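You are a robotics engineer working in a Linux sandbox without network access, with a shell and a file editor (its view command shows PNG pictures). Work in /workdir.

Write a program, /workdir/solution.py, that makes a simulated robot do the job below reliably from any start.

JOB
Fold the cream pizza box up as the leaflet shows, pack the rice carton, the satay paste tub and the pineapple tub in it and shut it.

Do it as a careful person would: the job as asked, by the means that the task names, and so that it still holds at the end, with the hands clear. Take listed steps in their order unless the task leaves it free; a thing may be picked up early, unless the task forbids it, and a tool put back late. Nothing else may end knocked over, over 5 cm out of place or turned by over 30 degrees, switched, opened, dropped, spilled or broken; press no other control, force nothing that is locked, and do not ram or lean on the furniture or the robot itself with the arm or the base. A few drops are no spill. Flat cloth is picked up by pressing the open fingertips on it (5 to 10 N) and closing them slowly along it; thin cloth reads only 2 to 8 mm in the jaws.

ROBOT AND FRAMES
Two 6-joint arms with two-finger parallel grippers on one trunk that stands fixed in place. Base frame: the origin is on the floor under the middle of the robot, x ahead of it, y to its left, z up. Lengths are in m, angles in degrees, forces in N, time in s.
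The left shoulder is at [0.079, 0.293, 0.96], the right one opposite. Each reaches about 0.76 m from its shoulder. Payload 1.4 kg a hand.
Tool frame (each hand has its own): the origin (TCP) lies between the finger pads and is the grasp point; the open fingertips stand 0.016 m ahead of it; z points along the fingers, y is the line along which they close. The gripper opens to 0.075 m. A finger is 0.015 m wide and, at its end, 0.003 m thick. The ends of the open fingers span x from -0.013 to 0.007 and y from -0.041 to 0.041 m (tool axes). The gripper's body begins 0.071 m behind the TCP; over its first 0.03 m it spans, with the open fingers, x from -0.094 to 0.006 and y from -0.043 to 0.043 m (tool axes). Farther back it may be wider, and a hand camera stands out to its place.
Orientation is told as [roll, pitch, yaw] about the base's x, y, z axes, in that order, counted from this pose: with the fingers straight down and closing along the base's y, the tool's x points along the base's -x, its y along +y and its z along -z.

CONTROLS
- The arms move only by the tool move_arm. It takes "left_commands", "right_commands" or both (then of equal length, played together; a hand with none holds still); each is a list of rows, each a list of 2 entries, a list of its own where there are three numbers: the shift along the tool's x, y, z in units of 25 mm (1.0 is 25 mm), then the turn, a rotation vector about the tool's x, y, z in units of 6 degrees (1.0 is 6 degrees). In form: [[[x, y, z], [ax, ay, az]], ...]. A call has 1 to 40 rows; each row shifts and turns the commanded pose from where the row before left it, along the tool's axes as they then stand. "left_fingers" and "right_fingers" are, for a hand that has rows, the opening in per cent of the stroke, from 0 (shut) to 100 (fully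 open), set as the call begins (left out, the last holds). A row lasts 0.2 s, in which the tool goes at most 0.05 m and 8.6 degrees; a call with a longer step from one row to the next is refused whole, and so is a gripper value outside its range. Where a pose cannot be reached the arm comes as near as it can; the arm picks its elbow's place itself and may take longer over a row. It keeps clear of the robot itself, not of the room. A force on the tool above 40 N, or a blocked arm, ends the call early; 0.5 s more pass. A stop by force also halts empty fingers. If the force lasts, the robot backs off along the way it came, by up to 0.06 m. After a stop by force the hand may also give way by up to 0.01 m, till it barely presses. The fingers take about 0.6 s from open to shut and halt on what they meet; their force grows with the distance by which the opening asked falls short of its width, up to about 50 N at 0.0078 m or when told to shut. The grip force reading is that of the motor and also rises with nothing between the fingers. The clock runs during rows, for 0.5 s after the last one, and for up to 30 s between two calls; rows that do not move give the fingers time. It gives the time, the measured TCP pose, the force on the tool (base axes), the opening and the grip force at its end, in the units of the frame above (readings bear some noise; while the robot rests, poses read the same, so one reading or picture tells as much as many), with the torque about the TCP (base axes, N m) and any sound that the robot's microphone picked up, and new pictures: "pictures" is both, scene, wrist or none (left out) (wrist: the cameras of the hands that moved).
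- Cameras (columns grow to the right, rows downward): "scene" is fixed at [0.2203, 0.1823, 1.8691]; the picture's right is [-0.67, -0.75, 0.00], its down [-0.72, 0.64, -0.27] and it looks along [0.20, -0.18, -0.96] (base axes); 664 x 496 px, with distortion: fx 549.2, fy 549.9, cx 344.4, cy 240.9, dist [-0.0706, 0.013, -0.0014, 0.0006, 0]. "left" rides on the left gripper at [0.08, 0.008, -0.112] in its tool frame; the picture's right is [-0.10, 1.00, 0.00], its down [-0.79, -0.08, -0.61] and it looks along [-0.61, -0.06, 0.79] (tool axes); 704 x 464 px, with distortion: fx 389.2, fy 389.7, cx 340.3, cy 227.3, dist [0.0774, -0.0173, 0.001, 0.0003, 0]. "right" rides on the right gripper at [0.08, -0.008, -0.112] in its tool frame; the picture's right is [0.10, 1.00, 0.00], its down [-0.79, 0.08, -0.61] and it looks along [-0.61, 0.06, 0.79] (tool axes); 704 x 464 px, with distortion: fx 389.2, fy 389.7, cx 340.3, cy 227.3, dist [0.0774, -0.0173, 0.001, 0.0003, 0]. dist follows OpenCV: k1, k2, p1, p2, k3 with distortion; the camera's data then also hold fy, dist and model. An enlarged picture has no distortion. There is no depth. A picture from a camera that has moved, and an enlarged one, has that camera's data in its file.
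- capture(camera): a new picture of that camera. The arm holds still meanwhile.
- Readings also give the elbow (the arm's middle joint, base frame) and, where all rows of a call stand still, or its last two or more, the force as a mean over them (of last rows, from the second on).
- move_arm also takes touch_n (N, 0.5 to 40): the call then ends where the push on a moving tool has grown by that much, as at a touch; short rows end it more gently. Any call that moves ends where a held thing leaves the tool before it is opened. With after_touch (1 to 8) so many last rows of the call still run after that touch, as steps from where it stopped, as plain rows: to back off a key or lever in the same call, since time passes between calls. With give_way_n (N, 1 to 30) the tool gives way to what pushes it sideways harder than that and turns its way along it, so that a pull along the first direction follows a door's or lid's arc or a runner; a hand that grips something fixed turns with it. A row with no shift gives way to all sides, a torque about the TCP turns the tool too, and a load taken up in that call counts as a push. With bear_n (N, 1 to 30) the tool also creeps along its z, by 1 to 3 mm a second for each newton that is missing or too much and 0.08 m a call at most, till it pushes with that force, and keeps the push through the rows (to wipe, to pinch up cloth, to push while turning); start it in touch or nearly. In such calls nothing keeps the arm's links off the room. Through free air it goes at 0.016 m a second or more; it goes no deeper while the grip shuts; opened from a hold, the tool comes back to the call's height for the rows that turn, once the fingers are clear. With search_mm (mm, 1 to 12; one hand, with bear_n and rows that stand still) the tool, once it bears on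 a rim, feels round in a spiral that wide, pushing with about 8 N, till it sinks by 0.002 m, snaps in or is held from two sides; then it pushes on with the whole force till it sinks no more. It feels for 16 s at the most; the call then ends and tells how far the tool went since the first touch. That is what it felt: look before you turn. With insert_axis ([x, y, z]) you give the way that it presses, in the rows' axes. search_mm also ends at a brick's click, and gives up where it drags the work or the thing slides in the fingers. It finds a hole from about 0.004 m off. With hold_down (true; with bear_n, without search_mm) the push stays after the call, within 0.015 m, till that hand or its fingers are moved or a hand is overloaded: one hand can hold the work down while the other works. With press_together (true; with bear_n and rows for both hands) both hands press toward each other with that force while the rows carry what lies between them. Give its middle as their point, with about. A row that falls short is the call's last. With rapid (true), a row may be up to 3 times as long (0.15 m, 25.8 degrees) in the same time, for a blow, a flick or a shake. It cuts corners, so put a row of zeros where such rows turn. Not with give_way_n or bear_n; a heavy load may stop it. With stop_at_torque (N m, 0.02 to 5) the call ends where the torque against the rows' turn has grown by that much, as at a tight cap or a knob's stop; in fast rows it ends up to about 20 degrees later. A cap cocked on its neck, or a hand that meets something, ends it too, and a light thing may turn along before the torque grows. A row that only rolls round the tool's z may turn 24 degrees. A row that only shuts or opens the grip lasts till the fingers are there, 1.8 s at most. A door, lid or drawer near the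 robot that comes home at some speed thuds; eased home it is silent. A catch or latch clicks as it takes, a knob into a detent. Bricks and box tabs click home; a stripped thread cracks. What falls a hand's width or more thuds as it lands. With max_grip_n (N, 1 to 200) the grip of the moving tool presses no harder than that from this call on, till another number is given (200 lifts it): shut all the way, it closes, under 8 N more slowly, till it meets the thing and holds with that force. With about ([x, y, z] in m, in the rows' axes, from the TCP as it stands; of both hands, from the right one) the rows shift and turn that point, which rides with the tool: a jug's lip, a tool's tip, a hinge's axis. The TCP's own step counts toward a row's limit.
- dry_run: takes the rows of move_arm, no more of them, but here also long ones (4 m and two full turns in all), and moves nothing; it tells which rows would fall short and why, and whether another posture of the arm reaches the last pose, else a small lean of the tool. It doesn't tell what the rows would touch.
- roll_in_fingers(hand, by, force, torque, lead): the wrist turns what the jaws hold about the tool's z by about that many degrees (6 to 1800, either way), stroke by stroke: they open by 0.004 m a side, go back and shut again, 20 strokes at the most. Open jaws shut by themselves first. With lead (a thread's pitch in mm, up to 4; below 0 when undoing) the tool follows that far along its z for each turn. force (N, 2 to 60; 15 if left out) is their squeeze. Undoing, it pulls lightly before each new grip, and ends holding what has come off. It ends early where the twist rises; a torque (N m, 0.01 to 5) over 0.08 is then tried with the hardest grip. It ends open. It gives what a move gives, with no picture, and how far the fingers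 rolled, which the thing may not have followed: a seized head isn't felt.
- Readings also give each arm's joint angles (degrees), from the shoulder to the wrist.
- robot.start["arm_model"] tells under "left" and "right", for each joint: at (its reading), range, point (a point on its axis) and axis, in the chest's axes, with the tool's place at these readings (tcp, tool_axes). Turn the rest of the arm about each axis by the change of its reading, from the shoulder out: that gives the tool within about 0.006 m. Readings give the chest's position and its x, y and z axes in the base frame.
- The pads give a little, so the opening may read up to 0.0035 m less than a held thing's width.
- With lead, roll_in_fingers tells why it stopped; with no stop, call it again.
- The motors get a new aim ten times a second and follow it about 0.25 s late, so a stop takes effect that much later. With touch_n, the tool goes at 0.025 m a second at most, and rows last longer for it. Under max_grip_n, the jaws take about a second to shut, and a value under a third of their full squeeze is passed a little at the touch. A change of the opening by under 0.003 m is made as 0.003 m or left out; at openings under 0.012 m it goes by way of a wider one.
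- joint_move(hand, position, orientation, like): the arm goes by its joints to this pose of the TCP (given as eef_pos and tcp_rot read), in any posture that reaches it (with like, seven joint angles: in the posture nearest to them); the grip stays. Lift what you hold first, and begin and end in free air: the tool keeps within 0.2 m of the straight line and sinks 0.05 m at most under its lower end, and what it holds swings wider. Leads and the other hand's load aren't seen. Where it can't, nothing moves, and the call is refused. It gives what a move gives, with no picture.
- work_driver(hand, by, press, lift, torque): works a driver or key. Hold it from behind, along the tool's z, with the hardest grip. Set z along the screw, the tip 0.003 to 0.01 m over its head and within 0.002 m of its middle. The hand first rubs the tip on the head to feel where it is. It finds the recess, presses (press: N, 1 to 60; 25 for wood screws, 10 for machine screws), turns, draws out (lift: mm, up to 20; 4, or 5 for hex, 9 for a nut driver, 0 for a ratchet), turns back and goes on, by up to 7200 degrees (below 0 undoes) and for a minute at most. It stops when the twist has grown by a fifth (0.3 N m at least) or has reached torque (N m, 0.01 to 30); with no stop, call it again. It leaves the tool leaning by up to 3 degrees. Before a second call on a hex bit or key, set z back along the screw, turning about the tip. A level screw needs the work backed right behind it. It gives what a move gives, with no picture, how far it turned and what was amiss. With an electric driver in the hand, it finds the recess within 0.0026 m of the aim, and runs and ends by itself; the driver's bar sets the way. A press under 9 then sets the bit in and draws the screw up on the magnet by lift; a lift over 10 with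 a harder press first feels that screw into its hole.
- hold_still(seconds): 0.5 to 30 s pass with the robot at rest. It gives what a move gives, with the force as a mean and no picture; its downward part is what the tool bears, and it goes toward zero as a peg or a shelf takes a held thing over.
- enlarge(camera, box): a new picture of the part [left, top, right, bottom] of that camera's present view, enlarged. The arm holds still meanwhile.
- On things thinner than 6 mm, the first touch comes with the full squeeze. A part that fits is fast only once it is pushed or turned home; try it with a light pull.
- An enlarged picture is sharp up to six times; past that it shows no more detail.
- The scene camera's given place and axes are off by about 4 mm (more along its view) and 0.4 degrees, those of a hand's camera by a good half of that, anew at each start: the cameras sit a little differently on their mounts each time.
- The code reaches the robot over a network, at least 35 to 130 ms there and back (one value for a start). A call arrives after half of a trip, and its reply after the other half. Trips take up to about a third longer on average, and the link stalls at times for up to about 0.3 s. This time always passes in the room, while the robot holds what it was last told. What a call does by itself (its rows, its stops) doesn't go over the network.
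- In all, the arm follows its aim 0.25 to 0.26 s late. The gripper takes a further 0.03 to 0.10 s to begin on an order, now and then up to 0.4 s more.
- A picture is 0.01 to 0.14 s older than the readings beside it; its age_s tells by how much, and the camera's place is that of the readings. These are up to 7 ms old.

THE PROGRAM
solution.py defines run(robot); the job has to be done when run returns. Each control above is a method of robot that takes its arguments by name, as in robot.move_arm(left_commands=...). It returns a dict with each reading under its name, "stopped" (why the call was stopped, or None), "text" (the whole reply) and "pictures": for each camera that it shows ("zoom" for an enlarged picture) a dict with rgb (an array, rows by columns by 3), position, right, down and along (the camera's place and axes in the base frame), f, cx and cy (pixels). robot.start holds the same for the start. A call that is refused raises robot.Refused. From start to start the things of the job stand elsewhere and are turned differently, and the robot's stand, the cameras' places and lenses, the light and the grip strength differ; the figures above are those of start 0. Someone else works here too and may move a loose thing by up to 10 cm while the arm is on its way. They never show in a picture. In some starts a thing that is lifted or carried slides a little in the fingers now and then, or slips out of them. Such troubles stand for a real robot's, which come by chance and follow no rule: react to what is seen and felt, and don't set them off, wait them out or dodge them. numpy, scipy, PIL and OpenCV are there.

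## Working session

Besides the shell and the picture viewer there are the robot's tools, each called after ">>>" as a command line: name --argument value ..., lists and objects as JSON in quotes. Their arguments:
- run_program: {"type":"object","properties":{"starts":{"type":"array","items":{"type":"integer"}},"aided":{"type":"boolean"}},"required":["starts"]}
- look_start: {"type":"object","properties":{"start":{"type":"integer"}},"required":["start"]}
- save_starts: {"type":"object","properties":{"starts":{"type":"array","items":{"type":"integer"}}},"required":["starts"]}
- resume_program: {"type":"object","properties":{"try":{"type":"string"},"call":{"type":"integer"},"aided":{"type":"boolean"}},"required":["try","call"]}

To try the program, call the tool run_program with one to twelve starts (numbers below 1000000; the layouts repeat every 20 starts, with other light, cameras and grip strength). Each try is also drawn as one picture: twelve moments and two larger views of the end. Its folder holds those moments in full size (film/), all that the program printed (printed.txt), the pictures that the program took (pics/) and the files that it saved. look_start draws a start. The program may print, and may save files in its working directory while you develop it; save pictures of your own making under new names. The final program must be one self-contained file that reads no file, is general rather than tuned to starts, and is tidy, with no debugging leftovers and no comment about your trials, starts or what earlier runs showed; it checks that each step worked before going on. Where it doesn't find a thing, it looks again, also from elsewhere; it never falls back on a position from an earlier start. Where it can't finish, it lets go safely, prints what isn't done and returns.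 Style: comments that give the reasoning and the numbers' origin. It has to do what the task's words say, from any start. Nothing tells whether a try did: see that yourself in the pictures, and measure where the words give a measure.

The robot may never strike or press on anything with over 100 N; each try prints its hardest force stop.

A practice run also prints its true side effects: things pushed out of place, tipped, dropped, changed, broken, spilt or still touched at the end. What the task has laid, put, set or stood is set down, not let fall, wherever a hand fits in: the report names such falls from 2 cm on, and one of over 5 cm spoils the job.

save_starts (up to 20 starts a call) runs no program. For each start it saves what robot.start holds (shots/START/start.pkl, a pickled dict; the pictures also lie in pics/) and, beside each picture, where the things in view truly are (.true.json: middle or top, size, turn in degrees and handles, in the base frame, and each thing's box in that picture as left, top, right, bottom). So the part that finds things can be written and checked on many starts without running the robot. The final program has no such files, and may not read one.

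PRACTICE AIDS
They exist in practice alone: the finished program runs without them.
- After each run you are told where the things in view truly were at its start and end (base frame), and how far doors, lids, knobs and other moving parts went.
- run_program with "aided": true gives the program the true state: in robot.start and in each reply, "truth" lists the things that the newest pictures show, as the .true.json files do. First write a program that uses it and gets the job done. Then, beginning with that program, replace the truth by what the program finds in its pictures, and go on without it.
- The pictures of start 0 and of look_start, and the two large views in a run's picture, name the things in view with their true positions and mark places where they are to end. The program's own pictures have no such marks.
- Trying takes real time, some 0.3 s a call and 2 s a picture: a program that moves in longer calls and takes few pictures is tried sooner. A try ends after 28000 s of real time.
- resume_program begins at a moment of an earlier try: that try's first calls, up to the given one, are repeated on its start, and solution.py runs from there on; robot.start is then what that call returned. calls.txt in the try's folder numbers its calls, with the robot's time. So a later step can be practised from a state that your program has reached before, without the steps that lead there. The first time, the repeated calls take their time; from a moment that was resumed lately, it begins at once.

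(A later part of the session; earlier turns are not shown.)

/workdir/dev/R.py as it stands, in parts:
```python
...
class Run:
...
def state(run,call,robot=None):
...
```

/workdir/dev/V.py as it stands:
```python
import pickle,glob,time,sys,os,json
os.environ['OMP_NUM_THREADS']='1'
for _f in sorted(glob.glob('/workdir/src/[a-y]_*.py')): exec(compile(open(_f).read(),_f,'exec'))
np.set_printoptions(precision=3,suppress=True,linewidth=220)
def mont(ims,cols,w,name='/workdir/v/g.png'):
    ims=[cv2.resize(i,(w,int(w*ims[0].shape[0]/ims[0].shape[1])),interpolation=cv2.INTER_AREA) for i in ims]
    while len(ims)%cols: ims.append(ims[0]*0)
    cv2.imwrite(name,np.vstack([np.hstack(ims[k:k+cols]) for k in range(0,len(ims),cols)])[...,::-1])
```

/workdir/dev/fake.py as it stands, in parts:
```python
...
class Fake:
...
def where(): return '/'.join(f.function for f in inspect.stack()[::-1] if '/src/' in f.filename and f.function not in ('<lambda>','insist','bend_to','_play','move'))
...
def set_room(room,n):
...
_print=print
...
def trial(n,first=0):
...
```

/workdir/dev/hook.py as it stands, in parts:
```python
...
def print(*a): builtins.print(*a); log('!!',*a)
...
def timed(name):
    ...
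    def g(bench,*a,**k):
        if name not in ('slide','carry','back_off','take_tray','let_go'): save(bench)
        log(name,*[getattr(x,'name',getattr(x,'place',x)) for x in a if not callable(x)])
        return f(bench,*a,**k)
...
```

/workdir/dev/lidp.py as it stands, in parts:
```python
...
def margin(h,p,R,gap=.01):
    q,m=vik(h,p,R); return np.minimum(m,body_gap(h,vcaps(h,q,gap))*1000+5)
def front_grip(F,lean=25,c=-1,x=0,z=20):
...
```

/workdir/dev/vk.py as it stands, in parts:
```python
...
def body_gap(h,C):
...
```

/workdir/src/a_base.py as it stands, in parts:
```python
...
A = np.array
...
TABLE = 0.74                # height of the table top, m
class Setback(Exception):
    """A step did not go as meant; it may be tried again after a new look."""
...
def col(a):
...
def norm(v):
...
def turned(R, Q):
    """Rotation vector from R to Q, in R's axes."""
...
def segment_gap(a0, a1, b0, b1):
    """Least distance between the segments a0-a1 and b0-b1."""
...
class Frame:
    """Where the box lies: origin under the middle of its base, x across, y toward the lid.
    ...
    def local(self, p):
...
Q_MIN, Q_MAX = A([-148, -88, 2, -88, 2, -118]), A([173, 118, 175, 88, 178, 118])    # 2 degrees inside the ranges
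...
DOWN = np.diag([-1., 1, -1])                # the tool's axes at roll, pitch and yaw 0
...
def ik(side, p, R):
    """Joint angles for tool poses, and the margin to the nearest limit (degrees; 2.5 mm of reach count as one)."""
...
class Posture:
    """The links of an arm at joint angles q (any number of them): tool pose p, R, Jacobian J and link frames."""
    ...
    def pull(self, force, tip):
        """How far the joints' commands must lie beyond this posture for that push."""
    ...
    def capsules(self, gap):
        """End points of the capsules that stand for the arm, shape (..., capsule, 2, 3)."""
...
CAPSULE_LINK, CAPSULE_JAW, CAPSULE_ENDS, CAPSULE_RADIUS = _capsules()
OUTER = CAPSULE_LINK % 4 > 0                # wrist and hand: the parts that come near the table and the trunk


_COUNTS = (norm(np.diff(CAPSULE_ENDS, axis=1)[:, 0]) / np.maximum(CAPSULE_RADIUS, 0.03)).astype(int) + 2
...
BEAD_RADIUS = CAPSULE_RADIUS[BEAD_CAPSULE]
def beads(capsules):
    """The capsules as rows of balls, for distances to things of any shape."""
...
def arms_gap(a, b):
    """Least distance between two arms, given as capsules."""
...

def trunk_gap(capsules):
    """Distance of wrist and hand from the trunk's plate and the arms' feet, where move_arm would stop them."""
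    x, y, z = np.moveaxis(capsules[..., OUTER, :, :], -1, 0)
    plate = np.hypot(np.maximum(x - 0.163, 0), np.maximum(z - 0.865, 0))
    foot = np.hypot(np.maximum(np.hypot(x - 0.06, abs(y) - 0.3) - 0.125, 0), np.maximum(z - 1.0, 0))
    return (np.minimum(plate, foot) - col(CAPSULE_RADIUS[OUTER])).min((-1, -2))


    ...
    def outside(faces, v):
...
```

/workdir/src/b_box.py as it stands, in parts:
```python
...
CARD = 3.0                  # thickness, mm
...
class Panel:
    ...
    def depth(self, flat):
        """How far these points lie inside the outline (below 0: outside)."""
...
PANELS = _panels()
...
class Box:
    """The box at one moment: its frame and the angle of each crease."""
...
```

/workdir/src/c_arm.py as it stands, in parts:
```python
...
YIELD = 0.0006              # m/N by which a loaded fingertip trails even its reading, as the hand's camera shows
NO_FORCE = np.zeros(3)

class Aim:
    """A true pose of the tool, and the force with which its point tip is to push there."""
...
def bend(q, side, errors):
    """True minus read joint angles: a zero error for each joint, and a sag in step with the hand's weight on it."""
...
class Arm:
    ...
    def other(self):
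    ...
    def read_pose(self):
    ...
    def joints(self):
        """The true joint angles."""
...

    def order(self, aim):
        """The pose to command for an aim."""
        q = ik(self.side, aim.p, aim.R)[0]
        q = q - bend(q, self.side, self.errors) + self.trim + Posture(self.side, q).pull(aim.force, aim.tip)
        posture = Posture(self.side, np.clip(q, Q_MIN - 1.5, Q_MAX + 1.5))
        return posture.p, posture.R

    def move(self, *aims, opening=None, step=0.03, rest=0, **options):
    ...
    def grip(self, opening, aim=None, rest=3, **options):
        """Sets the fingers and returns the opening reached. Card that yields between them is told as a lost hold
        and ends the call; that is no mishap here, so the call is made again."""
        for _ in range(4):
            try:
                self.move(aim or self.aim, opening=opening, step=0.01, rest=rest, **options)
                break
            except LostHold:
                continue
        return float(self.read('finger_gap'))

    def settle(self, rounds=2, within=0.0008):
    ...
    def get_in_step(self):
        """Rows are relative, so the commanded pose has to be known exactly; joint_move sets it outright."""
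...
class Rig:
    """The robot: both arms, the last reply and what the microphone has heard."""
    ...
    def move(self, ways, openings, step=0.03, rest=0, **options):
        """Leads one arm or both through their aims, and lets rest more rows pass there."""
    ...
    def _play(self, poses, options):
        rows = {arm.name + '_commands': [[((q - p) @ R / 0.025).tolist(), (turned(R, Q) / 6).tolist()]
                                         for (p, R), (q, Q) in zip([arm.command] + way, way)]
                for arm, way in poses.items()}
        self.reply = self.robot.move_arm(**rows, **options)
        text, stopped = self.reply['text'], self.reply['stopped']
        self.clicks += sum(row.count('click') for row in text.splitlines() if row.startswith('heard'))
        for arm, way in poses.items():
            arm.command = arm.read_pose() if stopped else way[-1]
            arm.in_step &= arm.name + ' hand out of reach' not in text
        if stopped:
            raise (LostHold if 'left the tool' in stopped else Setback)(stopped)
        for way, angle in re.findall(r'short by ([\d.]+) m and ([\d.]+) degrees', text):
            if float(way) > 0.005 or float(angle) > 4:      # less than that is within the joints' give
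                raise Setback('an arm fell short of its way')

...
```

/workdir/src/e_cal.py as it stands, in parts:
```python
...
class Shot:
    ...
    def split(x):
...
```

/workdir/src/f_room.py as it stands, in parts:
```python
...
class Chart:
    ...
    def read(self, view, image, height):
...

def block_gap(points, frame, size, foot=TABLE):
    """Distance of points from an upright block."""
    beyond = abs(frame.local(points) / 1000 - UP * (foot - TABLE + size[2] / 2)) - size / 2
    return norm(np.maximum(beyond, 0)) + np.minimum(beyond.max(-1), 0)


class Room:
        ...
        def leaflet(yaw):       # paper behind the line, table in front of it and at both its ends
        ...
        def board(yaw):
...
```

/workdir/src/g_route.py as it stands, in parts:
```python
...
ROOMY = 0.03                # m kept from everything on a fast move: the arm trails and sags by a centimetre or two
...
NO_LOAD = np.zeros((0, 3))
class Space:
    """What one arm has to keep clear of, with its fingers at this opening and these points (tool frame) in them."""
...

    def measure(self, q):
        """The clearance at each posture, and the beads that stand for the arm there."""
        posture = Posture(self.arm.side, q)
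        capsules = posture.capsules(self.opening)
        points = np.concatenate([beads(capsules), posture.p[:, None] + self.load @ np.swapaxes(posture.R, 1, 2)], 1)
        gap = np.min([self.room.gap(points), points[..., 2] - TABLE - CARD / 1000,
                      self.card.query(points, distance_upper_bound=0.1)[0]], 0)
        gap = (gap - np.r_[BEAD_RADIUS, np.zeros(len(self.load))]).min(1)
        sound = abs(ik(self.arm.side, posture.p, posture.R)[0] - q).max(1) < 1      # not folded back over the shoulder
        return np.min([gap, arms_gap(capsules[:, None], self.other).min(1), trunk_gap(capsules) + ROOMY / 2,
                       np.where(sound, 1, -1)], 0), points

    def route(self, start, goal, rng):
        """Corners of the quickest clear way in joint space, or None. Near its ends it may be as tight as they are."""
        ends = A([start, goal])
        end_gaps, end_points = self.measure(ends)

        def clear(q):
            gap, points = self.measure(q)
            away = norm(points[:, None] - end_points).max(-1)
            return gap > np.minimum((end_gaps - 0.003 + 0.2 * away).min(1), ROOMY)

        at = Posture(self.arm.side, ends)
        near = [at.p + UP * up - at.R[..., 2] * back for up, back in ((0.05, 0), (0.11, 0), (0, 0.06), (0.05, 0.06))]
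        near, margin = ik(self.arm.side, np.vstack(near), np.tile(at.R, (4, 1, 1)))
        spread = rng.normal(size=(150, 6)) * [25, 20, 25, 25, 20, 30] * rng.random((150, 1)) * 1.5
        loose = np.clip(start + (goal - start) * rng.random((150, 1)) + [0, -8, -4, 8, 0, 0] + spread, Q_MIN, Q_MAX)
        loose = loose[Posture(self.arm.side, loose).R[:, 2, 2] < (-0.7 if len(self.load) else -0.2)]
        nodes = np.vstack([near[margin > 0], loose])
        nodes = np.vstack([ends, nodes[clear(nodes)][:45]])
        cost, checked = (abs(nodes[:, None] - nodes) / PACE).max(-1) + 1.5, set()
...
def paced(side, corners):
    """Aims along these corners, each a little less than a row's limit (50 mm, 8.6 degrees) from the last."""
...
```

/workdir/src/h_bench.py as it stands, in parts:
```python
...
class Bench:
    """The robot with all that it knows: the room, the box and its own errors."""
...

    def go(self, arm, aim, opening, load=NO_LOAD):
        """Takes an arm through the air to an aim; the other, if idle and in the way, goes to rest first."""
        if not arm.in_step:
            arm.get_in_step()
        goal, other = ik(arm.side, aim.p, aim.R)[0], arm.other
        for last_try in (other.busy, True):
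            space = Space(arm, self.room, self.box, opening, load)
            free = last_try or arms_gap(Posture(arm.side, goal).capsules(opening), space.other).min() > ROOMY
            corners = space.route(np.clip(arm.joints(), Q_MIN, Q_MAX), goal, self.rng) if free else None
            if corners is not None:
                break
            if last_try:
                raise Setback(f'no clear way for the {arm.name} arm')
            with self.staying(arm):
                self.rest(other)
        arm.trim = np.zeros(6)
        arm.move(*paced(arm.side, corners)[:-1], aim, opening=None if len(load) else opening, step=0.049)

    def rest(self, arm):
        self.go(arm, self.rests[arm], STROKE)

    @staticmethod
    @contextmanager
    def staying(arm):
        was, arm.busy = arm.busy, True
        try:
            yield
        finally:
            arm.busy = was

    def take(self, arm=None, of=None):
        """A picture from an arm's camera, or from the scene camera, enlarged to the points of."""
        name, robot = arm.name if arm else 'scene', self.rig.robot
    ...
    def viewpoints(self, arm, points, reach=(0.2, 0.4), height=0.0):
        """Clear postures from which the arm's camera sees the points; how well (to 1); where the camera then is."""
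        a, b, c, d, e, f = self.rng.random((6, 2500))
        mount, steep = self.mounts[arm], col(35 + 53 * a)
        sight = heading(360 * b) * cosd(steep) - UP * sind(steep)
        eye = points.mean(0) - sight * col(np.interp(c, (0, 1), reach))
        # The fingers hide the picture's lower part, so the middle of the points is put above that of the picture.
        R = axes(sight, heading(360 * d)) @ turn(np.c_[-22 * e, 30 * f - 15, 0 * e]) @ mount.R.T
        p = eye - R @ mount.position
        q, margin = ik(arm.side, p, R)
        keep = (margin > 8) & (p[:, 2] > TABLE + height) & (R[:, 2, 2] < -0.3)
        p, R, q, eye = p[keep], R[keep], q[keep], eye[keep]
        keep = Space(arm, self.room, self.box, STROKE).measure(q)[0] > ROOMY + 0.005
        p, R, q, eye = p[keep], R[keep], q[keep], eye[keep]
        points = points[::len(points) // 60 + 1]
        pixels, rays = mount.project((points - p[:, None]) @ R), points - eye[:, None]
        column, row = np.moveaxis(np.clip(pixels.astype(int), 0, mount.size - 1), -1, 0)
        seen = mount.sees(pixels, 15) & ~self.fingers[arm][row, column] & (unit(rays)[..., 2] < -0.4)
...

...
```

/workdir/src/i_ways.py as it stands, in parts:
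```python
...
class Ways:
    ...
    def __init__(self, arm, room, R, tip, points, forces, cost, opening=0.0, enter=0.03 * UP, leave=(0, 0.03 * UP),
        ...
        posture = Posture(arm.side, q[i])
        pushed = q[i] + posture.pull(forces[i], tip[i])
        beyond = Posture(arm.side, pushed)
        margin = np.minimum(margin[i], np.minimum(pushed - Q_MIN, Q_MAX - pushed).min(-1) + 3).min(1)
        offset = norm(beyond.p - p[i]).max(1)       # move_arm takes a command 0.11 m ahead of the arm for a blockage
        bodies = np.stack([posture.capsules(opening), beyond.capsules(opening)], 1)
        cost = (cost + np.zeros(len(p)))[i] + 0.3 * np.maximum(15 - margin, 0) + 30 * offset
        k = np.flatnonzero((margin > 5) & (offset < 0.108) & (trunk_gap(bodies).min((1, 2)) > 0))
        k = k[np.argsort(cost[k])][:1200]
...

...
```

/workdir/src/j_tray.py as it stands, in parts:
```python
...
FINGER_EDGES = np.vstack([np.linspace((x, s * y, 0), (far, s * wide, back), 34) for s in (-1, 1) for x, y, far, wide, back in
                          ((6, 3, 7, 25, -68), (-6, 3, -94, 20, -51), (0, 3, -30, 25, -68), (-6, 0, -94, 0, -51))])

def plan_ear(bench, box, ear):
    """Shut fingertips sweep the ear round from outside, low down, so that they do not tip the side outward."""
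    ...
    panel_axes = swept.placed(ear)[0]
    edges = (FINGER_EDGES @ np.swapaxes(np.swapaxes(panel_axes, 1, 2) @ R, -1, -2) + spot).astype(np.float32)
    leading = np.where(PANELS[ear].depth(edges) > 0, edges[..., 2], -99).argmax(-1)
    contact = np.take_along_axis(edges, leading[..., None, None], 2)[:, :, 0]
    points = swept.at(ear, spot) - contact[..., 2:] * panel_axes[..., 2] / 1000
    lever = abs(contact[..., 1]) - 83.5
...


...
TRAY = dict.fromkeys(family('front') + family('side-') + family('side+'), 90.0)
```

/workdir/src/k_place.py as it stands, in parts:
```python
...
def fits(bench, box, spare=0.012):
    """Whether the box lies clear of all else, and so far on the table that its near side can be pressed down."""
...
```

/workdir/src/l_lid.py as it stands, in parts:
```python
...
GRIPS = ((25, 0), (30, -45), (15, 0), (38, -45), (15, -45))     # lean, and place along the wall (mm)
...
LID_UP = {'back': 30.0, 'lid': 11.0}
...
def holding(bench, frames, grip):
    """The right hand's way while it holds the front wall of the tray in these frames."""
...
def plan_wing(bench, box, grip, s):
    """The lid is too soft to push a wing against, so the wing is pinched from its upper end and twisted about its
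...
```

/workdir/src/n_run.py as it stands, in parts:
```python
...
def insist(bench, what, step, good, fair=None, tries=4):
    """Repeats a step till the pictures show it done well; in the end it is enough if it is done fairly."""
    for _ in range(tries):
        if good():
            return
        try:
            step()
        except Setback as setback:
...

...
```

```bash
cd /workdir; cat > dev/x_self.py <<'EOF'
def run(robot):
    rig=Rig(robot); rng=np.random.default_rng(1); out=[]
    for arm in rig.arms: arm.get_in_step()
    for arm in rig.arms:
        for a in sorted(rig.arms,key=lambda a:-a.side*a.command[0][1]):
            a.move(Aim(A([.28,(.3 if a is arm else .5)*a.side,.95]),DOWN),opening=.075)
        n=0; q0=ik(arm.side,*arm.command)[0]
        while n<450:
            q=A([rng.uniform(-110,70),rng.uniform(-45,50),rng.uniform(85,175),rng.uniform(-30,88),rng.uniform(5,175),rng.uniform(-118,118)])
            Q=q0+(q-q0)*col(np.r_[np.linspace(.08,.6,8),np.linspace(.6,1,29)[1:]]); M=Posture(arm.side,Q); C=M.capsules(.075)
            if trunk_gap(C).min()<.004 or abs(ik(arm.side,M.p,M.R)[0]-Q).max()>1 or M.p[:,2].min()<.75 or M.R[-1,2,2]>-.1: continue
            own=(segment_gap(C[-1,3:,0],C[-1,3:,1],C[-1,:1,0],C[-1,:1,1])-CAPSULE_RADIUS[3:]-CAPSULE_RADIUS[0]).min()
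            if own>.05 and n%3: continue
            way=list(zip(M.p,M.R)); rows=[[((b-a)@Q_/.025).tolist(),(turned(Q_,S)/6).tolist()] for (a,Q_),(b,S) in zip([arm.command]+way,way)]
            try: r=robot.dry_run(**{arm.name+'_commands':rows})
            except robot.Refused as e: continue
            n+=1; out.append((arm.side,Q,r['text']))
    pickle.dump(out,open('dry.pkl','wb'))
EOF
dev/mk extra=dev/x_self.py
```

```text
2519 lines
```

>>> run_program --starts '[13]' --aided true

```text
start 13: the program ran to its end; ended at 177 s after 906 calls; force stops 0; side effects: none; picture: runs/064_start13/film.png
truly, at the start (base frame, m): cream pizza box middle [0.555, 0.2, 0.742], turned 17.0 degrees; rice carton middle [0.518, -0.31, 0.764], turned -151.0 degrees; cream pizza box inside top [0.555, 0.202, 0.743], turned 17.0 degrees; satay paste tub middle [0.435, -0.159, 0.765], turned -151.0 degrees; pineapple tub middle [0.476, -0.233, 0.765], turned -151.0 degrees; cream pizza box left side middle [0.456, 0.169, 0.742], turned to -0.0 degrees (shut 90.0, open 0.0); cream pizza box left front ear middle [0.489, 0.062, 0.742], turned to 0.0 degrees (shut 90.0, open 0.0); cream pizza box left back ear middle [0.424, 0.273, 0.742], turned to -0.0 degrees (shut 90.0, open 0.0); rice kit board middle [0.476, -0.233, 0.744], turned -151.0 degrees; cream pizza box front wall middle [0.588, 0.096, 0.742], turned to -0.0 degrees (shut 90.0, open 0.0); cream pizza box wall top middle [0.596, 0.071, 0.742], turned to 0.0 degrees (shut 90.0, open 0.0); cream pizza box inner wall middle [0.603, 0.046, 0.742], turned to 0.0 degrees (shut 90.0, open 0.0); cream pizza box back wall middle [0.523, 0.304, 0.742], turned to -0.0 degrees (shut 90.0, open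 0.0); cream pizza box left lid wing middle [0.401, 0.378, 0.741], turned to 0.0 degrees (shut 90.0, open 0.0); cream pizza box lid middle [0.492, 0.403, 0.741], turned to 0.0 degrees (shut 90.0, open 0.0); cream pizza box right side middle [0.655, 0.231, 0.742], turned to -0.0 degrees (shut 90.0, open 0.0)
truly, at the end (base frame, m): cream pizza box middle [0.555, 0.2, 0.742], turned 17.0 degrees; rice carton middle [0.518, -0.31, 0.764], turned -151.0 degrees; cream pizza box inside top [0.555, 0.202, 0.743], turned 17.0 degrees; satay paste tub middle [0.435, -0.159, 0.765], turned -151.0 degrees; pineapple tub middle [0.476, -0.233, 0.765], turned -151.0 degrees; cream pizza box left lid wing middle [0.401, 0.378, 0.741], turned to 0.0 degrees (shut 90.0, open 0.0); cream pizza box lid flap middle [0.462, 0.498, 0.741], turned to -0.0 degrees (shut 90.0, open 0.0); rice kit board middle [0.476, -0.233, 0.744], turned -151.0 degrees; cream pizza box lid middle [0.492, 0.403, 0.741], turned to 0.0 degrees (shut 90.0, open 0.0); cream pizza box left back ear middle [0.424, 0.273, 0.742], turned to -0.0 degrees (shut 90.0, open 0.0); cream pizza box right lid wing middle [0.581, 0.434, 0.741], turned to 0.0 degrees (shut 90.0, open 0.0); cream pizza box back wall middle [0.523, 0.304, 0.742], turned to -0.0 degrees (shut 90.0, open 0.0); cream pizza box left side middle [0.456, 0.169, 0.742], turned to -0.0 degrees (shut 90.0, open 0.0); cream pizza box right back ear middle [0.622, 0.335, 0.742], turned to -0.0 degrees (shut 90.0, open 0.0)
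truly, parts that move: cream pizza box left side turns from 90 (shut) to 0 (open) degrees: -0 at the start, -0 to -0 on the way, -0 at the end; cream pizza box left front ear turns from 90 (shut) to 0 (open) degrees: 0 at the start, 0 to 0 on the way, 0 at the end; cream pizza box left back ear turns from 90 (shut) to 0 (open) degrees: -0 at the start, -0 to -0 on the way, -0 at the end; cream pizza box front wall turns from 90 (shut) to 0 (open) degrees: -0 at the start, -0 to -0 on the way, -0 at the end; cream pizza box wall top turns from 90 (shut) to 0 (open) degrees: 0 at the start, 0 to 0 on the way, 0 at the end; cream pizza box inner wall turns from 90 (shut) to 0 (open) degrees: 0 at the start, 0 to 0 on the way, 0 at the end; cream pizza box back wall turns from 90 (shut) to 0 (open) degrees: -0 at the start, -0 to -0 on the way, -0 at the end; cream pizza box left lid wing turns from 90 (shut) to 0 (open) degrees: 0 at the start, 0 to 0 on the way, 0 at the end
```

```bash
cd /workdir; cat > /tmp/t7.py <<'EOF'
exec(open('/workdir/dev/R.py').read())
import collections
d=pickle.load(open('runs/064_start13/dry.pkl','rb')); why=collections.Counter(); hits=[]; free=[]
for side,Q,text in d:
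    m=re.search(r'fall short: row ([\d, ]+) \(row (\d+): ([^;]*);',text); k=int(m.group(2))-1 if m else -1
    C=Posture(side,Q[k]).capsules(.075); own=[segment_gap(C[3:,0],C[3:,1],C[j,0],C[j,1])-CAPSULE_RADIUS[3:]-CAPSULE_RADIUS[j] for j in (0,1)]
    why[m and m.group(3)]+=1; row=np.r_[Q[k],trunk_gap(C),own[0].min(),own[0].argmin()+3,own[1][3:].min(),own[1][3:].argmin()+6]
    (hits if m and 'body' in m.group(3) else free).append(row)
print(why); hits=A(hits); free=A(free); print(np.percentile(hits[:,7],[0,25,50,75,90,100]),np.percentile(free[:,7],[0,1,5,25])); print(hits[np.argsort(-hits[:,7])][:14])
EOF
python3 /tmp/t7.py
```

```text
Counter({None: 891, "the arm would meet the robot's body": 9})
[-0.022 -0.011 -0.009 -0.005  0.018  0.102] [-0.023 -0.004  0.007  0.029]
[[ 67.938  -7.382 152.013  17.821  25.588  90.15    0.009   0.102   4.      0.045   8.   ]
 [-83.207  -5.536 133.267  69.2    30.856 -17.929   0.013  -0.003   8.      0.08    7.   ]
 [-84.975 -36.111 131.328  79.172 163.968  33.173   0.028  -0.005   8.      0.073   6.   ]
 [  9.589 -13.751 131.489  78.142  40.653 -31.487   0.007  -0.006   8.      0.08    7.   ]
 [-19.384   0.664 133.914  71.337 146.323  18.832   0.005  -0.009   8.      0.079   7.   ]
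 [-14.754 -32.054 135.622  71.622  19.127 -24.05    0.02   -0.009   8.      0.069   6.   ]
 [-71.005   7.849 132.466  76.599 150.048  24.532   0.004  -0.011   8.      0.077   7.   ]
 [-77.292 -33.489 134.296  74.499 152.294  20.155   0.006  -0.011   8.      0.076   7.   ]
 [-82.998 -18.18  134.804  81.844  21.789 -32.687   0.01   -0.022   8.      0.068   6.   ]]
```

```bash
cd /workdir; cat >> /tmp/t7.py <<'EOF'
for side,Q,text in d:
    m=re.search(r'fall short: row ([\d, ]+) \(row (\d+): ([^;]*);',text)
    if m and abs(Q[int(m.group(2))-1][0]-67.938)<.01:
        C=Posture(side,Q[int(m.group(2))-1]).capsules(.075); print(side,text[:260]); print(np.c_[C.reshape(-1,6),CAPSULE_RADIUS][:11])
mins=[]
for side,Q,text in d:
    if 'short' in text: continue
    P=beads(Posture(side,Q).capsules(.075)); mins.append(np.c_[P.reshape(-1,3),np.tile(BEAD_RADIUS,len(Q))])
P=np.vstack(mins); P=P[abs(P[:,1])<.17]
for z in np.arange(.87,1.25,.04): 
    print(round(z,2),[round(float((P[k,0]-P[k,3]).min()),2) if (k:=(abs(P[:,2]-z)<.02)&(abs(abs(P[:,1])-y)<.02)).any() else None for y in (0,.04,.08,.12,.16)])
EOF
python3 /tmp/t7.py | tail -23
```

```text
 [-82.998 -18.18  134.804  81.844  21.789 -32.687   0.01   -0.022   8.      0.068   6.   ]]
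-1 right hand would fall short: row 34, 35, 36 (row 34: the arm would meet the robot's body; short by 0.004 m and 1.0 degrees; no clear posture reaches the last pose from here)
[[ 0.068 -0.281  0.96   0.055 -0.313  1.222  0.038]
 [ 0.096 -0.303  1.247  0.114 -0.149  1.091  0.035]
 [ 0.137 -0.133  1.051  0.119 -0.124  1.056  0.039]
 [ 0.111 -0.118  1.039  0.146 -0.112  1.014  0.028]
 [ 0.16  -0.052  1.009  0.132 -0.123  0.986  0.033]
 [ 0.135 -0.115  0.986  0.088 -0.088  0.962  0.03 ]
 [ 0.064 -0.122  0.944  0.095 -0.044  0.97   0.003]
 [ 0.098 -0.103  0.992  0.035 -0.104  1.072  0.006]
 [ 0.025 -0.101  1.075  0.031 -0.108  1.09   0.012]
 [ 0.076 -0.114  0.897  0.109 -0.032  0.925  0.003]
 [ 0.028 -0.118  0.97   0.061 -0.038  0.997  0.003]]
0.87 [0.18, 0.18, 0.07, 0.08, 0.12]
0.91 [0.14, 0.04, 0.02, 0.02, 0.04]
0.95 [0.08, -0.0, -0.02, -0.01, -0.01]
0.99 [0.03, 0.0, -0.03, -0.05, -0.01]
1.03 [0.04, -0.02, -0.04, -0.05, 0.02]
1.07 [0.02, -0.03, -0.05, -0.06, -0.03]
1.11 [0.05, -0.03, -0.02, -0.03, -0.04]
1.15 [-0.02, 0.01, 0.01, -0.04, -0.07]
1.19 [0.01, -0.02, 0.0, -0.05, -0.07]
1.23 [0.02, -0.02, -0.0, -0.02, -0.04]
```

```bash
cd /workdir; cat > /tmp/t6.py <<'EOF'
exec(open('/workdir/dev/R.py').read())
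r=Run('062_start14')
for call in (266,302,314):
    b=state(r,call)
    way,hold,_=plan_ear(b,b.box,'front ear+'); F=b.box.frame; print(call,way.cost,'left at',ik(1,*b.left.command)[0],b.left.joints())
    for w in (way,hold):
        a=w.hover; q=ik(w.arm.side,a.p,a.R)[0]; print(w.arm.name,q,ik(w.arm.side,*w.arm.order(a))[0],F.R.T@a.R[:,2],F.R.T@a.R[:,0])
    print(F.local(hold.aims[0].point)); print(A([F.local(a.point) for a in way.aims]).T.round())
s=pickle.load(open('shots/14/start.pkl','rb')); print([j['range'] for j in s['arm_model']['left']['joints']] if 'joints' in s['arm_model']['left'] else s['arm_model']['left'])
EOF
python3 /tmp/t6.py | cut -c1-600
```

```text
266 4.873805670812701 left at [ -4.376  22.407 140.276  16.946  29.261  91.314] [ -2.132  22.219 139.302   7.176  19.682  99.432]
right [ 15.704  53.752  69.139  55.259  54.041 -26.851] [ 15.541  53.378  69.249  55.344  53.277 -25.467] [-0.217  0.546 -0.809] [-0.656 -0.696 -0.294]
left [31.35  42.577 90.869 46.554 90.    22.846] [31.56  42.605 91.037 45.943 89.738 20.731] [ 0.  0. -1.] [-1.  0.  0.]
[-0. 50.  3.]
[[ 111.   97.   81.   66.   53.   46.   44.   47.   54.   64.]
 [-118. -125. -126. -121. -110.  -97.  -83.  -69.  -56.  -48.]
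 [   9.   12.   15.   19.   21.   23.   23.   23.   21.   19.]]
302 7.001834626218855 left at [-7.548 50.151 83.376 71.698 29.145 51.239] [-6.636 53.096 74.436 82.569 20.094 42.556]
right [ 30.289  25.716 113.872  18.86   79.179  -5.423] [ 30.126  25.425 113.951  18.847  78.424  -4.038] [ 0.033  0.405 -0.914] [-0.41  -0.828 -0.382]
left [ 24.373  33.063 107.689  39.248  90.     56.77 ] [ 24.583  33.105 107.855  38.637  89.738  54.655] [ 0.  0. -1.] [-0.5   -0.866  0.   ]
[ 0. 50.  3.]
[[ 118.  102.   84.   67.   56.   48.   42.   40.   43.   52.]
 [-116. -126. -127. -122. -115. -107.  -95.  -82.  -67.  -54.]
 [   8.   11.   15.   18.   20.   22.   23.   24.   23.   21.]]
314 7.001890407409771 left at [-27.644  27.063 119.459  67.72   31.532  74.169] [-27.318  26.482 119.902  67.161  31.383  77.273]
right [ 30.305  25.657 113.966  18.806  79.219  -5.32 ] [ 30.141  25.367 114.044  18.792  78.464  -3.936] [ 0.033  0.405 -0.914] [-0.41  -0.828 -0.382]
left [ 24.38   33.087 107.648  39.265  90.     56.685] [ 24.59   33.129 107.813  38.655  89.738  54.57 ] [ 0.  0. -1.] [-0.5   -0.866  0.   ]
[-0. 50.  3.]
[[ 118.  102.   84.   67.   56.   48.   42.   40.   43.   52.]
 [-116. -126. -127. -122. -115. -107.  -95.  -82.  -67.  -54.]
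 [   8.   11.   15.   18.   20.   22.   23.   24.   23.   21.]]
{'at': [35.47, 23.83, 0.0, 81.83, 74.02, 90.26, 35.48], 'range': [[-148.0, 173.0], [-88.0, 118.0], [0.0, 0.0], [2.0, 175.0], [-88.0, 88.0], [2.0, 178.0], [-118.0, 118.0]], 'point': [[0.06, 0.3, -0.0409], [0.0763, 0.2884, 0.0], [0.0763, 0.2884, 0.0], [0.1631, 0.2265, 0.2415], [0.3684, 0.0802, 0.2331], [0.4009, 0.057, 0.1594], [0.369, 0.08, 0.1238]], 'axis': [[0.0, 0.0, -1.0], [0.5803, 0.8144, 0.0], [0.0, 0.0, 0.0], [0.5803, 0.8144, 0.0], [0.5803, 0.8144, 0.0], [0.8144, -0.5803, 0.0056], [-0.0073, -0.0005, 1.0]], 'slides': [False, False, False, False, False, False, False], 'tcp': [0.326, 0.08, -
```

```bash
cd /workdir; cat runs/0[0-5]*/log.txt runs/0[0-5]*/printed.txt 2>/dev/null | grep -i -o "stopped.*" | sed 's/[0-9.]\+/N/g' | cut -c1-230 | sort | uniq -c | sort -rn | head; grep -n -A3 -B2 "left the tool" runs/0[0-5]*/log.txt | cut -c1-240 | head -24
```

```text
     16 stopped in row N (right hand): the held thing left the tool; the commanded pose is now the measured one
      6 stopped'] and 'touch_n' not in kw: raise SystemError('short')
      4 stopped in row N (right hand): the arm was blocked (hand on something outside); the commanded pose is now the measured one
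      2 stopped in row N (right hand): the force on the tool passed its limit at N N (the readings are from after the stop); the commanded pose is now the measured one
      2 stopped in row N (left hand): the held thing left the tool; the commanded pose is now the measured one
      2 stopped in row N (left hand): the force on the tool passed its limit at N N (the readings are from after the stop); the commanded pose is now the measured one
      1 stopped'] or 'out of reach' in bNlast['text'] or 'other arm' in bNlast['text']: raise SystemError('short')
runs/044_start14/log.txt-45-9 1 r t 579.4 [ -2.5 -93.3   1.4] [ -2.5 -57.7   1.3] F [1. 2. 6.]
runs/044_start14/log.txt-46-  ## roll9 t 579.4 front=90.4 top=98.1 inner=52.1 side-=91.7 side+=90.9 fear-=91.6 fear+=90.3 box [0. 0. 1.] -3.0 0
runs/044_start14/log.txt:47:   >> stopped in row 4 (right hand): the held thing left the tool; the commanded pose is now the measured one
runs/044_start14/log.txt:48:STOP stopped in row 4 (right hand): the held thing left the tool; the commanded pose is now the measured one
--
runs/045_start14/log.txt-22-9 1 r t 579.5 [ -2.7 -93.8   2.1] [ -2.8 -58.1   2. ] F [-1.  2.  1.]
runs/045_start14/log.txt-23-  ## roll9 t 579.5 front=90.1 top=97.8 inner=50.1 side-=91.7 side+=90.9 fear-=91.3 fear+=89.7 box [0. 0. 1.] -3.0 0
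runs/045_start14/log.txt:24:   >> stopped in row 4 (right hand): the held thing left the tool; the commanded pose is now the measured one
runs/045_start14/log.txt:25:STOP stopped in row 4 (right hand): the held thing left the tool; the commanded pose is now the measured one
runs/045_start14/log.txt-26- r t 582.7 [ -1.8 -88.8   7.4] [ -1.8 -63.4   7.3] F [ 0.  0. -2.] gap 0.0254 3.8
runs/045_start14/log.txt-27-  ## pinch0 t 582.7 front=88.6 top=97.3 inner=60.7 side-=91.7 side+=90.8 fear-=89.6 fear+=89.5 box [ 0.1 -1.   4. ] -3.0 1
runs/045_start14/log.txt:28:   >> stopped in row 4 (right hand): the held thing left the tool; the commanded pose is now the measured one
runs/045_start14/log.txt:29:STOP stopped in row 4 (right hand): the held thing left the tool; the commanded pose is now the measured one
runs/045_start14/log.txt-30- r t 586.3 [ -1.6 -88.7  10.5] [ -1.6 -71.   10.4] F [0. 1. 0.] gap 0.0177 2.0
runs/045_start14/log.txt-31-  ## pinch1 t 586.3 front=88.7 top=77.4 inner=90.9 side-=90.3 side+=88.8 fear-=89.5 fear+=89.5 box [1.  0.1 2. ] -3.0 0
runs/045_start14/log.txt-32- r t 587.9 [ -1.3 -87.4  10.9] [ -1.3 -73.1  10.8] F [ 1.  0. -1.] gap 0.0143 9.0
--
runs/046_start14/log.txt-24- r t 580.6 [ -2.9 -88.4   5.1] [ -2.9 -69.2   5. ] F [ 1.  0. -4.] gap 0.0192 9.3
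runs/046_start14/log.txt-25-  ## pinch0 t 580.6 front=88.6 top=80.4 inner=86.2 box [ 0.1 -1.   2. ] -3.0 1
runs/046_start14/log.txt:26:   >> stopped in row 3 (right hand): the held thing left the tool; the commanded pose is now the measured one
runs/046_start14/log.txt:27:STOP stopped in row 3 (right hand): the held thing left the tool; the commanded pose is now the measured one
runs/046_start14/log.txt-28- r t 587.0 [ -1.8 -88.9  14.1] [ -1.8 -76.8  14. ] F [ 1. -0. -0.] gap 0.0121 4.7
runs/046_start14/log.txt-29-  ## pinch8 t 587.0 front=89.5 top=70.1 inner=105.7 box [ 0.1 -1.   6. ] -3.0 3
runs/046_start14/log.txt-30- r t 589.4 [ -3.6 -93.3   2.4] [ -3.6 -81.    2.2] F [-0.  0.  7.] gap 0.0123 5.4
```

```bash
cd /workdir; cat > dev/ed.py <<'EOF'
def sub(f,*pairs):
    import glob
    p=glob.glob(f'/workdir/src/{f}*.py')[0] if '/' not in f else f; s=open(p).read()
    for a,b in zip(pairs[::2],pairs[1::2]):
        assert s.count(a)>=1,('missing',a[:70]); s=s.replace(a,b)
    open(p,'w').write(s)
def span(f,a,b,new):
    import glob
    p=glob.glob(f'/workdir/src/{f}*.py')[0] if '/' not in f else f; s=open(p).read(); i=s.index(a); j=s.index(b,i+1) if b else len(s)
    open(p,'w').write(s[:i]+new+s[j:])
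EOF
python3 - <<'EOF'
exec(open('/workdir/dev/ed.py').read())
span('a_','def trunk_gap','def block','''def body_gap(capsules):
    """Distance of wrist and hand from the trunk's plate and the arms' feet, and of the camera from its own upper arm.
    At nil, move_arm would stop them."""
    x, y, z = np.moveaxis(capsules[..., OUTER, :, :], -1, 0)
    plate = np.hypot(np.maximum(x - 0.163, 0), np.maximum(z - 0.865, 0))
    foot = np.hypot(np.maximum(np.hypot(x - 0.06, abs(y) - 0.3) - 0.125, 0), np.maximum(z - 1.0, 0))
    own = segment_gap(*(capsules[..., k, end, :] for k in (0, CAMERA) for end in (0, 1))) - CAPSULE_RADIUS[[0, CAMERA]].sum()
    return np.minimum((np.minimum(plate, foot) - col(CAPSULE_RADIUS[OUTER])).min((-1, -2)), own)


''')
sub('a_',"""the table and the trunk

""","""the table and the trunk
CAMERA = 8                                  # the capsule round the hand's camera
""")
sub('c_','''    def order(self, aim):
        """The pose to command for an aim."""
        q = ik(self.side, aim.p, aim.R)[0]
        q = q - bend(q, self.side, self.errors) + self.trim + Posture(self.side, q).pull(aim.force, aim.tip)
''','''    def as_read(self, q):
        return q - bend(q, self.side, self.errors)

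    def order(self, aim):
        """The pose to command for an aim."""
        q = ik(self.side, aim.p, aim.R)[0]
        q = self.as_read(q) + self.trim + Posture(self.side, q).pull(aim.force, aim.tip)
''','''            for _ in range(tries):
                self.move(aim, step=0.02)
''','''            for _ in range(tries):
                while norm(self.order(aim)[0] - self.read('eef_pos')) > FARTHEST and norm(self.trim) > 0.5:
                    self.trim = 0.9 * self.trim
                self.move(aim, step=0.02)
''','''NO_FORCE =''','''FARTHEST = 0.105            # m; a command that lies 0.11 m from the arm is taken for a blockage
NO_FORCE =''','''            arm.command = arm.read_pose() if stopped else way[-1]
            arm.in_step &= arm.name + ' hand out of reach' not in text
        if stopped:
''','''            arm.command = way[-1]
            arm.in_step &= arm.name + ' hand out of reach' not in text
        if stopped:     # a stop takes the push off both arms
            for arm in self.arms:
                arm.command, arm.in_step = arm.read_pose(), False
''','''            except LostHold:
                continue
''','''            except LostHold:
                if self.other.busy:
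                    self.other.move(self.other.aim, step=0.02)
''')
span('g_','    def measure','        at = Posture','''    def measure(self, q):
        """At each posture, the clearance from the room, the other arm and the robot's body (which move_arm guards
        itself, so that half of the margin will do), and the beads that stand for the arm."""
        posture = Posture(self.arm.side, q)
        capsules = posture.capsules(self.opening)
        points = np.concatenate([beads(capsules), posture.p[:, None] + self.load @ np.swapaxes(posture.R, 1, 2)], 1)
        gap = np.min([self.room.gap(points), points[..., 2] - TABLE - CARD / 1000,
                      self.card.query(points, distance_upper_bound=0.1)[0]], 0)
        gap = (gap - np.r_[BEAD_RADIUS, np.zeros(len(self.load))]).min(1)
        body = 2 * body_gap(Posture(self.arm.side, self.arm.as_read(q)).capsules(self.opening))
        sound = abs(ik(self.arm.side, posture.p, posture.R)[0] - q).max(1) < 1      # not folded back over the shoulder
        return np.c_[gap, arms_gap(capsules[:, None], self.other).min(1), np.where(sound, body, -1)], points

    def route(self, start, goal, rng):
        """Corners of the quickest clear way in joint space, or None. Near its ends it may be as tight as they are."""
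        ends = A([start, goal])
        end_gaps, end_points = self.measure(ends)

        def clear(q):
            gaps, points = self.measure(q)
            away = norm(points[:, None] - end_points).max(-1)
            return (gaps > np.minimum((end_gaps - 0.003 + 0.15 * col(away)).min(1), ROOMY)).all(1)

''')
sub('h_',".measure(q)[0] > ROOMY + 0.005",".measure(q)[0].min(1) > ROOMY + 0.005")
span('h_','    def go(','    def rest','''    def go(self, arm, aim, opening, load=NO_LOAD):
        """Takes an arm through the air to an aim, and checks that it has arrived."""
        for last_try in (False, True):
            if not arm.in_step:
                arm.get_in_step()
            corners = self.route(arm, ik(arm.side, aim.p, aim.R)[0], opening, load)
            arm.trim = np.zeros(6)
            try:
                arm.move(*paced(arm.side, corners)[:-1], aim, opening=None if len(load) else opening, step=0.049)
                now = arm.now()
                if norm(now.p - aim.p) < 0.02 and norm(turned(now.R, aim.R)) < 5:
                    return
                arm.in_step = False
                raise Setback(f'the {arm.name} arm has not arrived')
            except Setback:
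                if last_try or self.rig.reply['stopped']:
                    raise

    def route(self, arm, goal, opening, load):
        """A clear way for an arm; the other one, if idle and in the way, is sent to rest."""
        for last_try in (arm.other.busy, True):
            space = Space(arm, self.room, self.box, opening, load)
            if last_try or arms_gap(Posture(arm.side, goal).capsules(opening), space.other).min() > ROOMY:
                corners = space.route(np.clip(arm.joints(), Q_MIN, Q_MAX), goal, self.rng)
                if corners is not None:
                    return corners
            if last_try:
                raise Setback(f'no clear way for the {arm.name} arm')
            with self.staying(arm):
                self.rest(arm.other)

''')
sub('i_','''        pushed = q[i] + posture.pull(forces[i], tip[i])
''','''        pushed = arm.as_read(q[i]) + posture.pull(forces[i], tip[i])
''','''        offset = norm(beyond.p - p[i]).max(1)       # move_arm takes a command 0.11 m ahead of the arm for a blockage
''','''        offset = norm(beyond.p - p[i]).max(1)
''','''(offset < 0.108) & (trunk_gap(bodies).min((1, 2)) > 0))''','''(offset < FARTHEST) & (body_gap(bodies).min((1, 2)) > 0.003))''')
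sub('l_','trunk_gap','body_gap')
sub('/workdir/dev/fake.py','trunk_gap','body_gap')
sub('j_','''    edges = (FINGER_EDGES @ np.swapaxes(np.swapaxes(panel_axes, 1, 2) @ R, -1, -2) + spot).astype(np.float32)
    leading = np.where(PANELS[ear].depth(edges) > 0, edges[..., 2], -99).argmax(-1)
    contact = np.take_along_axis(edges, leading[..., None, None], 2)[:, :, 0]
''','''    contact = np.stack([leading(spot + FINGER_EDGES @ np.swapaxes(R[:, k], 1, 2) @ panel_axes[k], PANELS[ear])
                        for k in range(len(angles))], 1)
''','''def plan_ear''','''def leading(points, panel):
    """Of each row of points (flat frame), the one that meets the panel first when they come from outside."""
    return points[np.arange(len(points)), np.where(panel.depth(points) > 0, points[..., 2], -99).argmax(-1)]


def plan_ear''')
EOF
cat > /tmp/t9.py <<'EOF'
exec(open('/workdir/dev/fake.py').read())
import resource
def mem(name):
    f=globals()[name]
    def g(*a,**k):
        m=resource.getrusage(0).ru_maxrss
        try: return f(*a,**k)
        finally:
            n=resource.getrusage(0).ru_maxrss
            if n>m+5000: _print(name,n//1000)
    globals()[name]=g
for n in 'holds plan_tip plan_side plan_ear plan_front plan_roll plan_slide pair'.split(): mem(n)
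trial(14)
EOF
python3 /tmp/t9.py
```

```text
plan_ear 189
== 14 ok sim 893 cpu 35 calls 440 pics 86
  get_bearings t=46 cpu=1
   slide cpu 0.7 sim 19 -> [ 0.38   0.042 -4.     0.   ]
  lay_out t=103 cpu=2
  fold_tray t=585 cpu=20
   carry cpu 0.8 sim 16 -> [ 0.38   0.042 55.    15.   ]
   carry cpu 0.7 sim 12 -> [0.38  0.042 9.    0.   ]
  fold_lid t=777 cpu=11
  fill t=843 cpu=1
  close t=893 cpu=1
```

```bash
cd /workdir; sed -i "s/        log(name,\*\[getattr(x,'name',getattr(x,'place',x)) for x in a if not callable(x)\])/        log(name,*[getattr(x,'name',getattr(x,'place',x)) for x in a if not callable(x)],'mem',int(open('\/proc\/self\/statm').read().split()[1])\/\/256)/" dev/hook.py; dev/mk cheat=1; cat > /tmp/t10.py <<'EOF'
exec(open('/workdir/dev/fake.py').read())
for n in map(int,sys.argv[1:]):
  r=Fake(n); b=Bench(r); set_room(b.room,n); _print('layout',n,b.room.leaflet.place,b.room.board.place)
  for grip in GRIPS[:4]:
   for yaw in (45,55,65,80,95):
    rows=[]
    for x in np.arange(.32,.49,.02):
        row=''
        for y in np.arange(0,.27,.025):
            box=Box(Frame(x,y,yaw,15),{**TRAY,**LID_UP})
            if not fits(b,box): row+='.'; continue
            if not len(holding(b,[box.frame],grip).cost): row+='h'; continue
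            k=0
            for s,v in ((1,1),(-1,2)):
                try: plan_wing(b,box,grip,s); k+=v
                except NoWay: pass
            row+='0+-#'[k]
        rows.append(row)
    _print(grip,yaw,' '.join(rows),flush=True)
EOF
(python3 /tmp/t10.py 14 6 7 8 16 > /tmp/st.txt 2>&1 &)
```

```text
2530 lines
```

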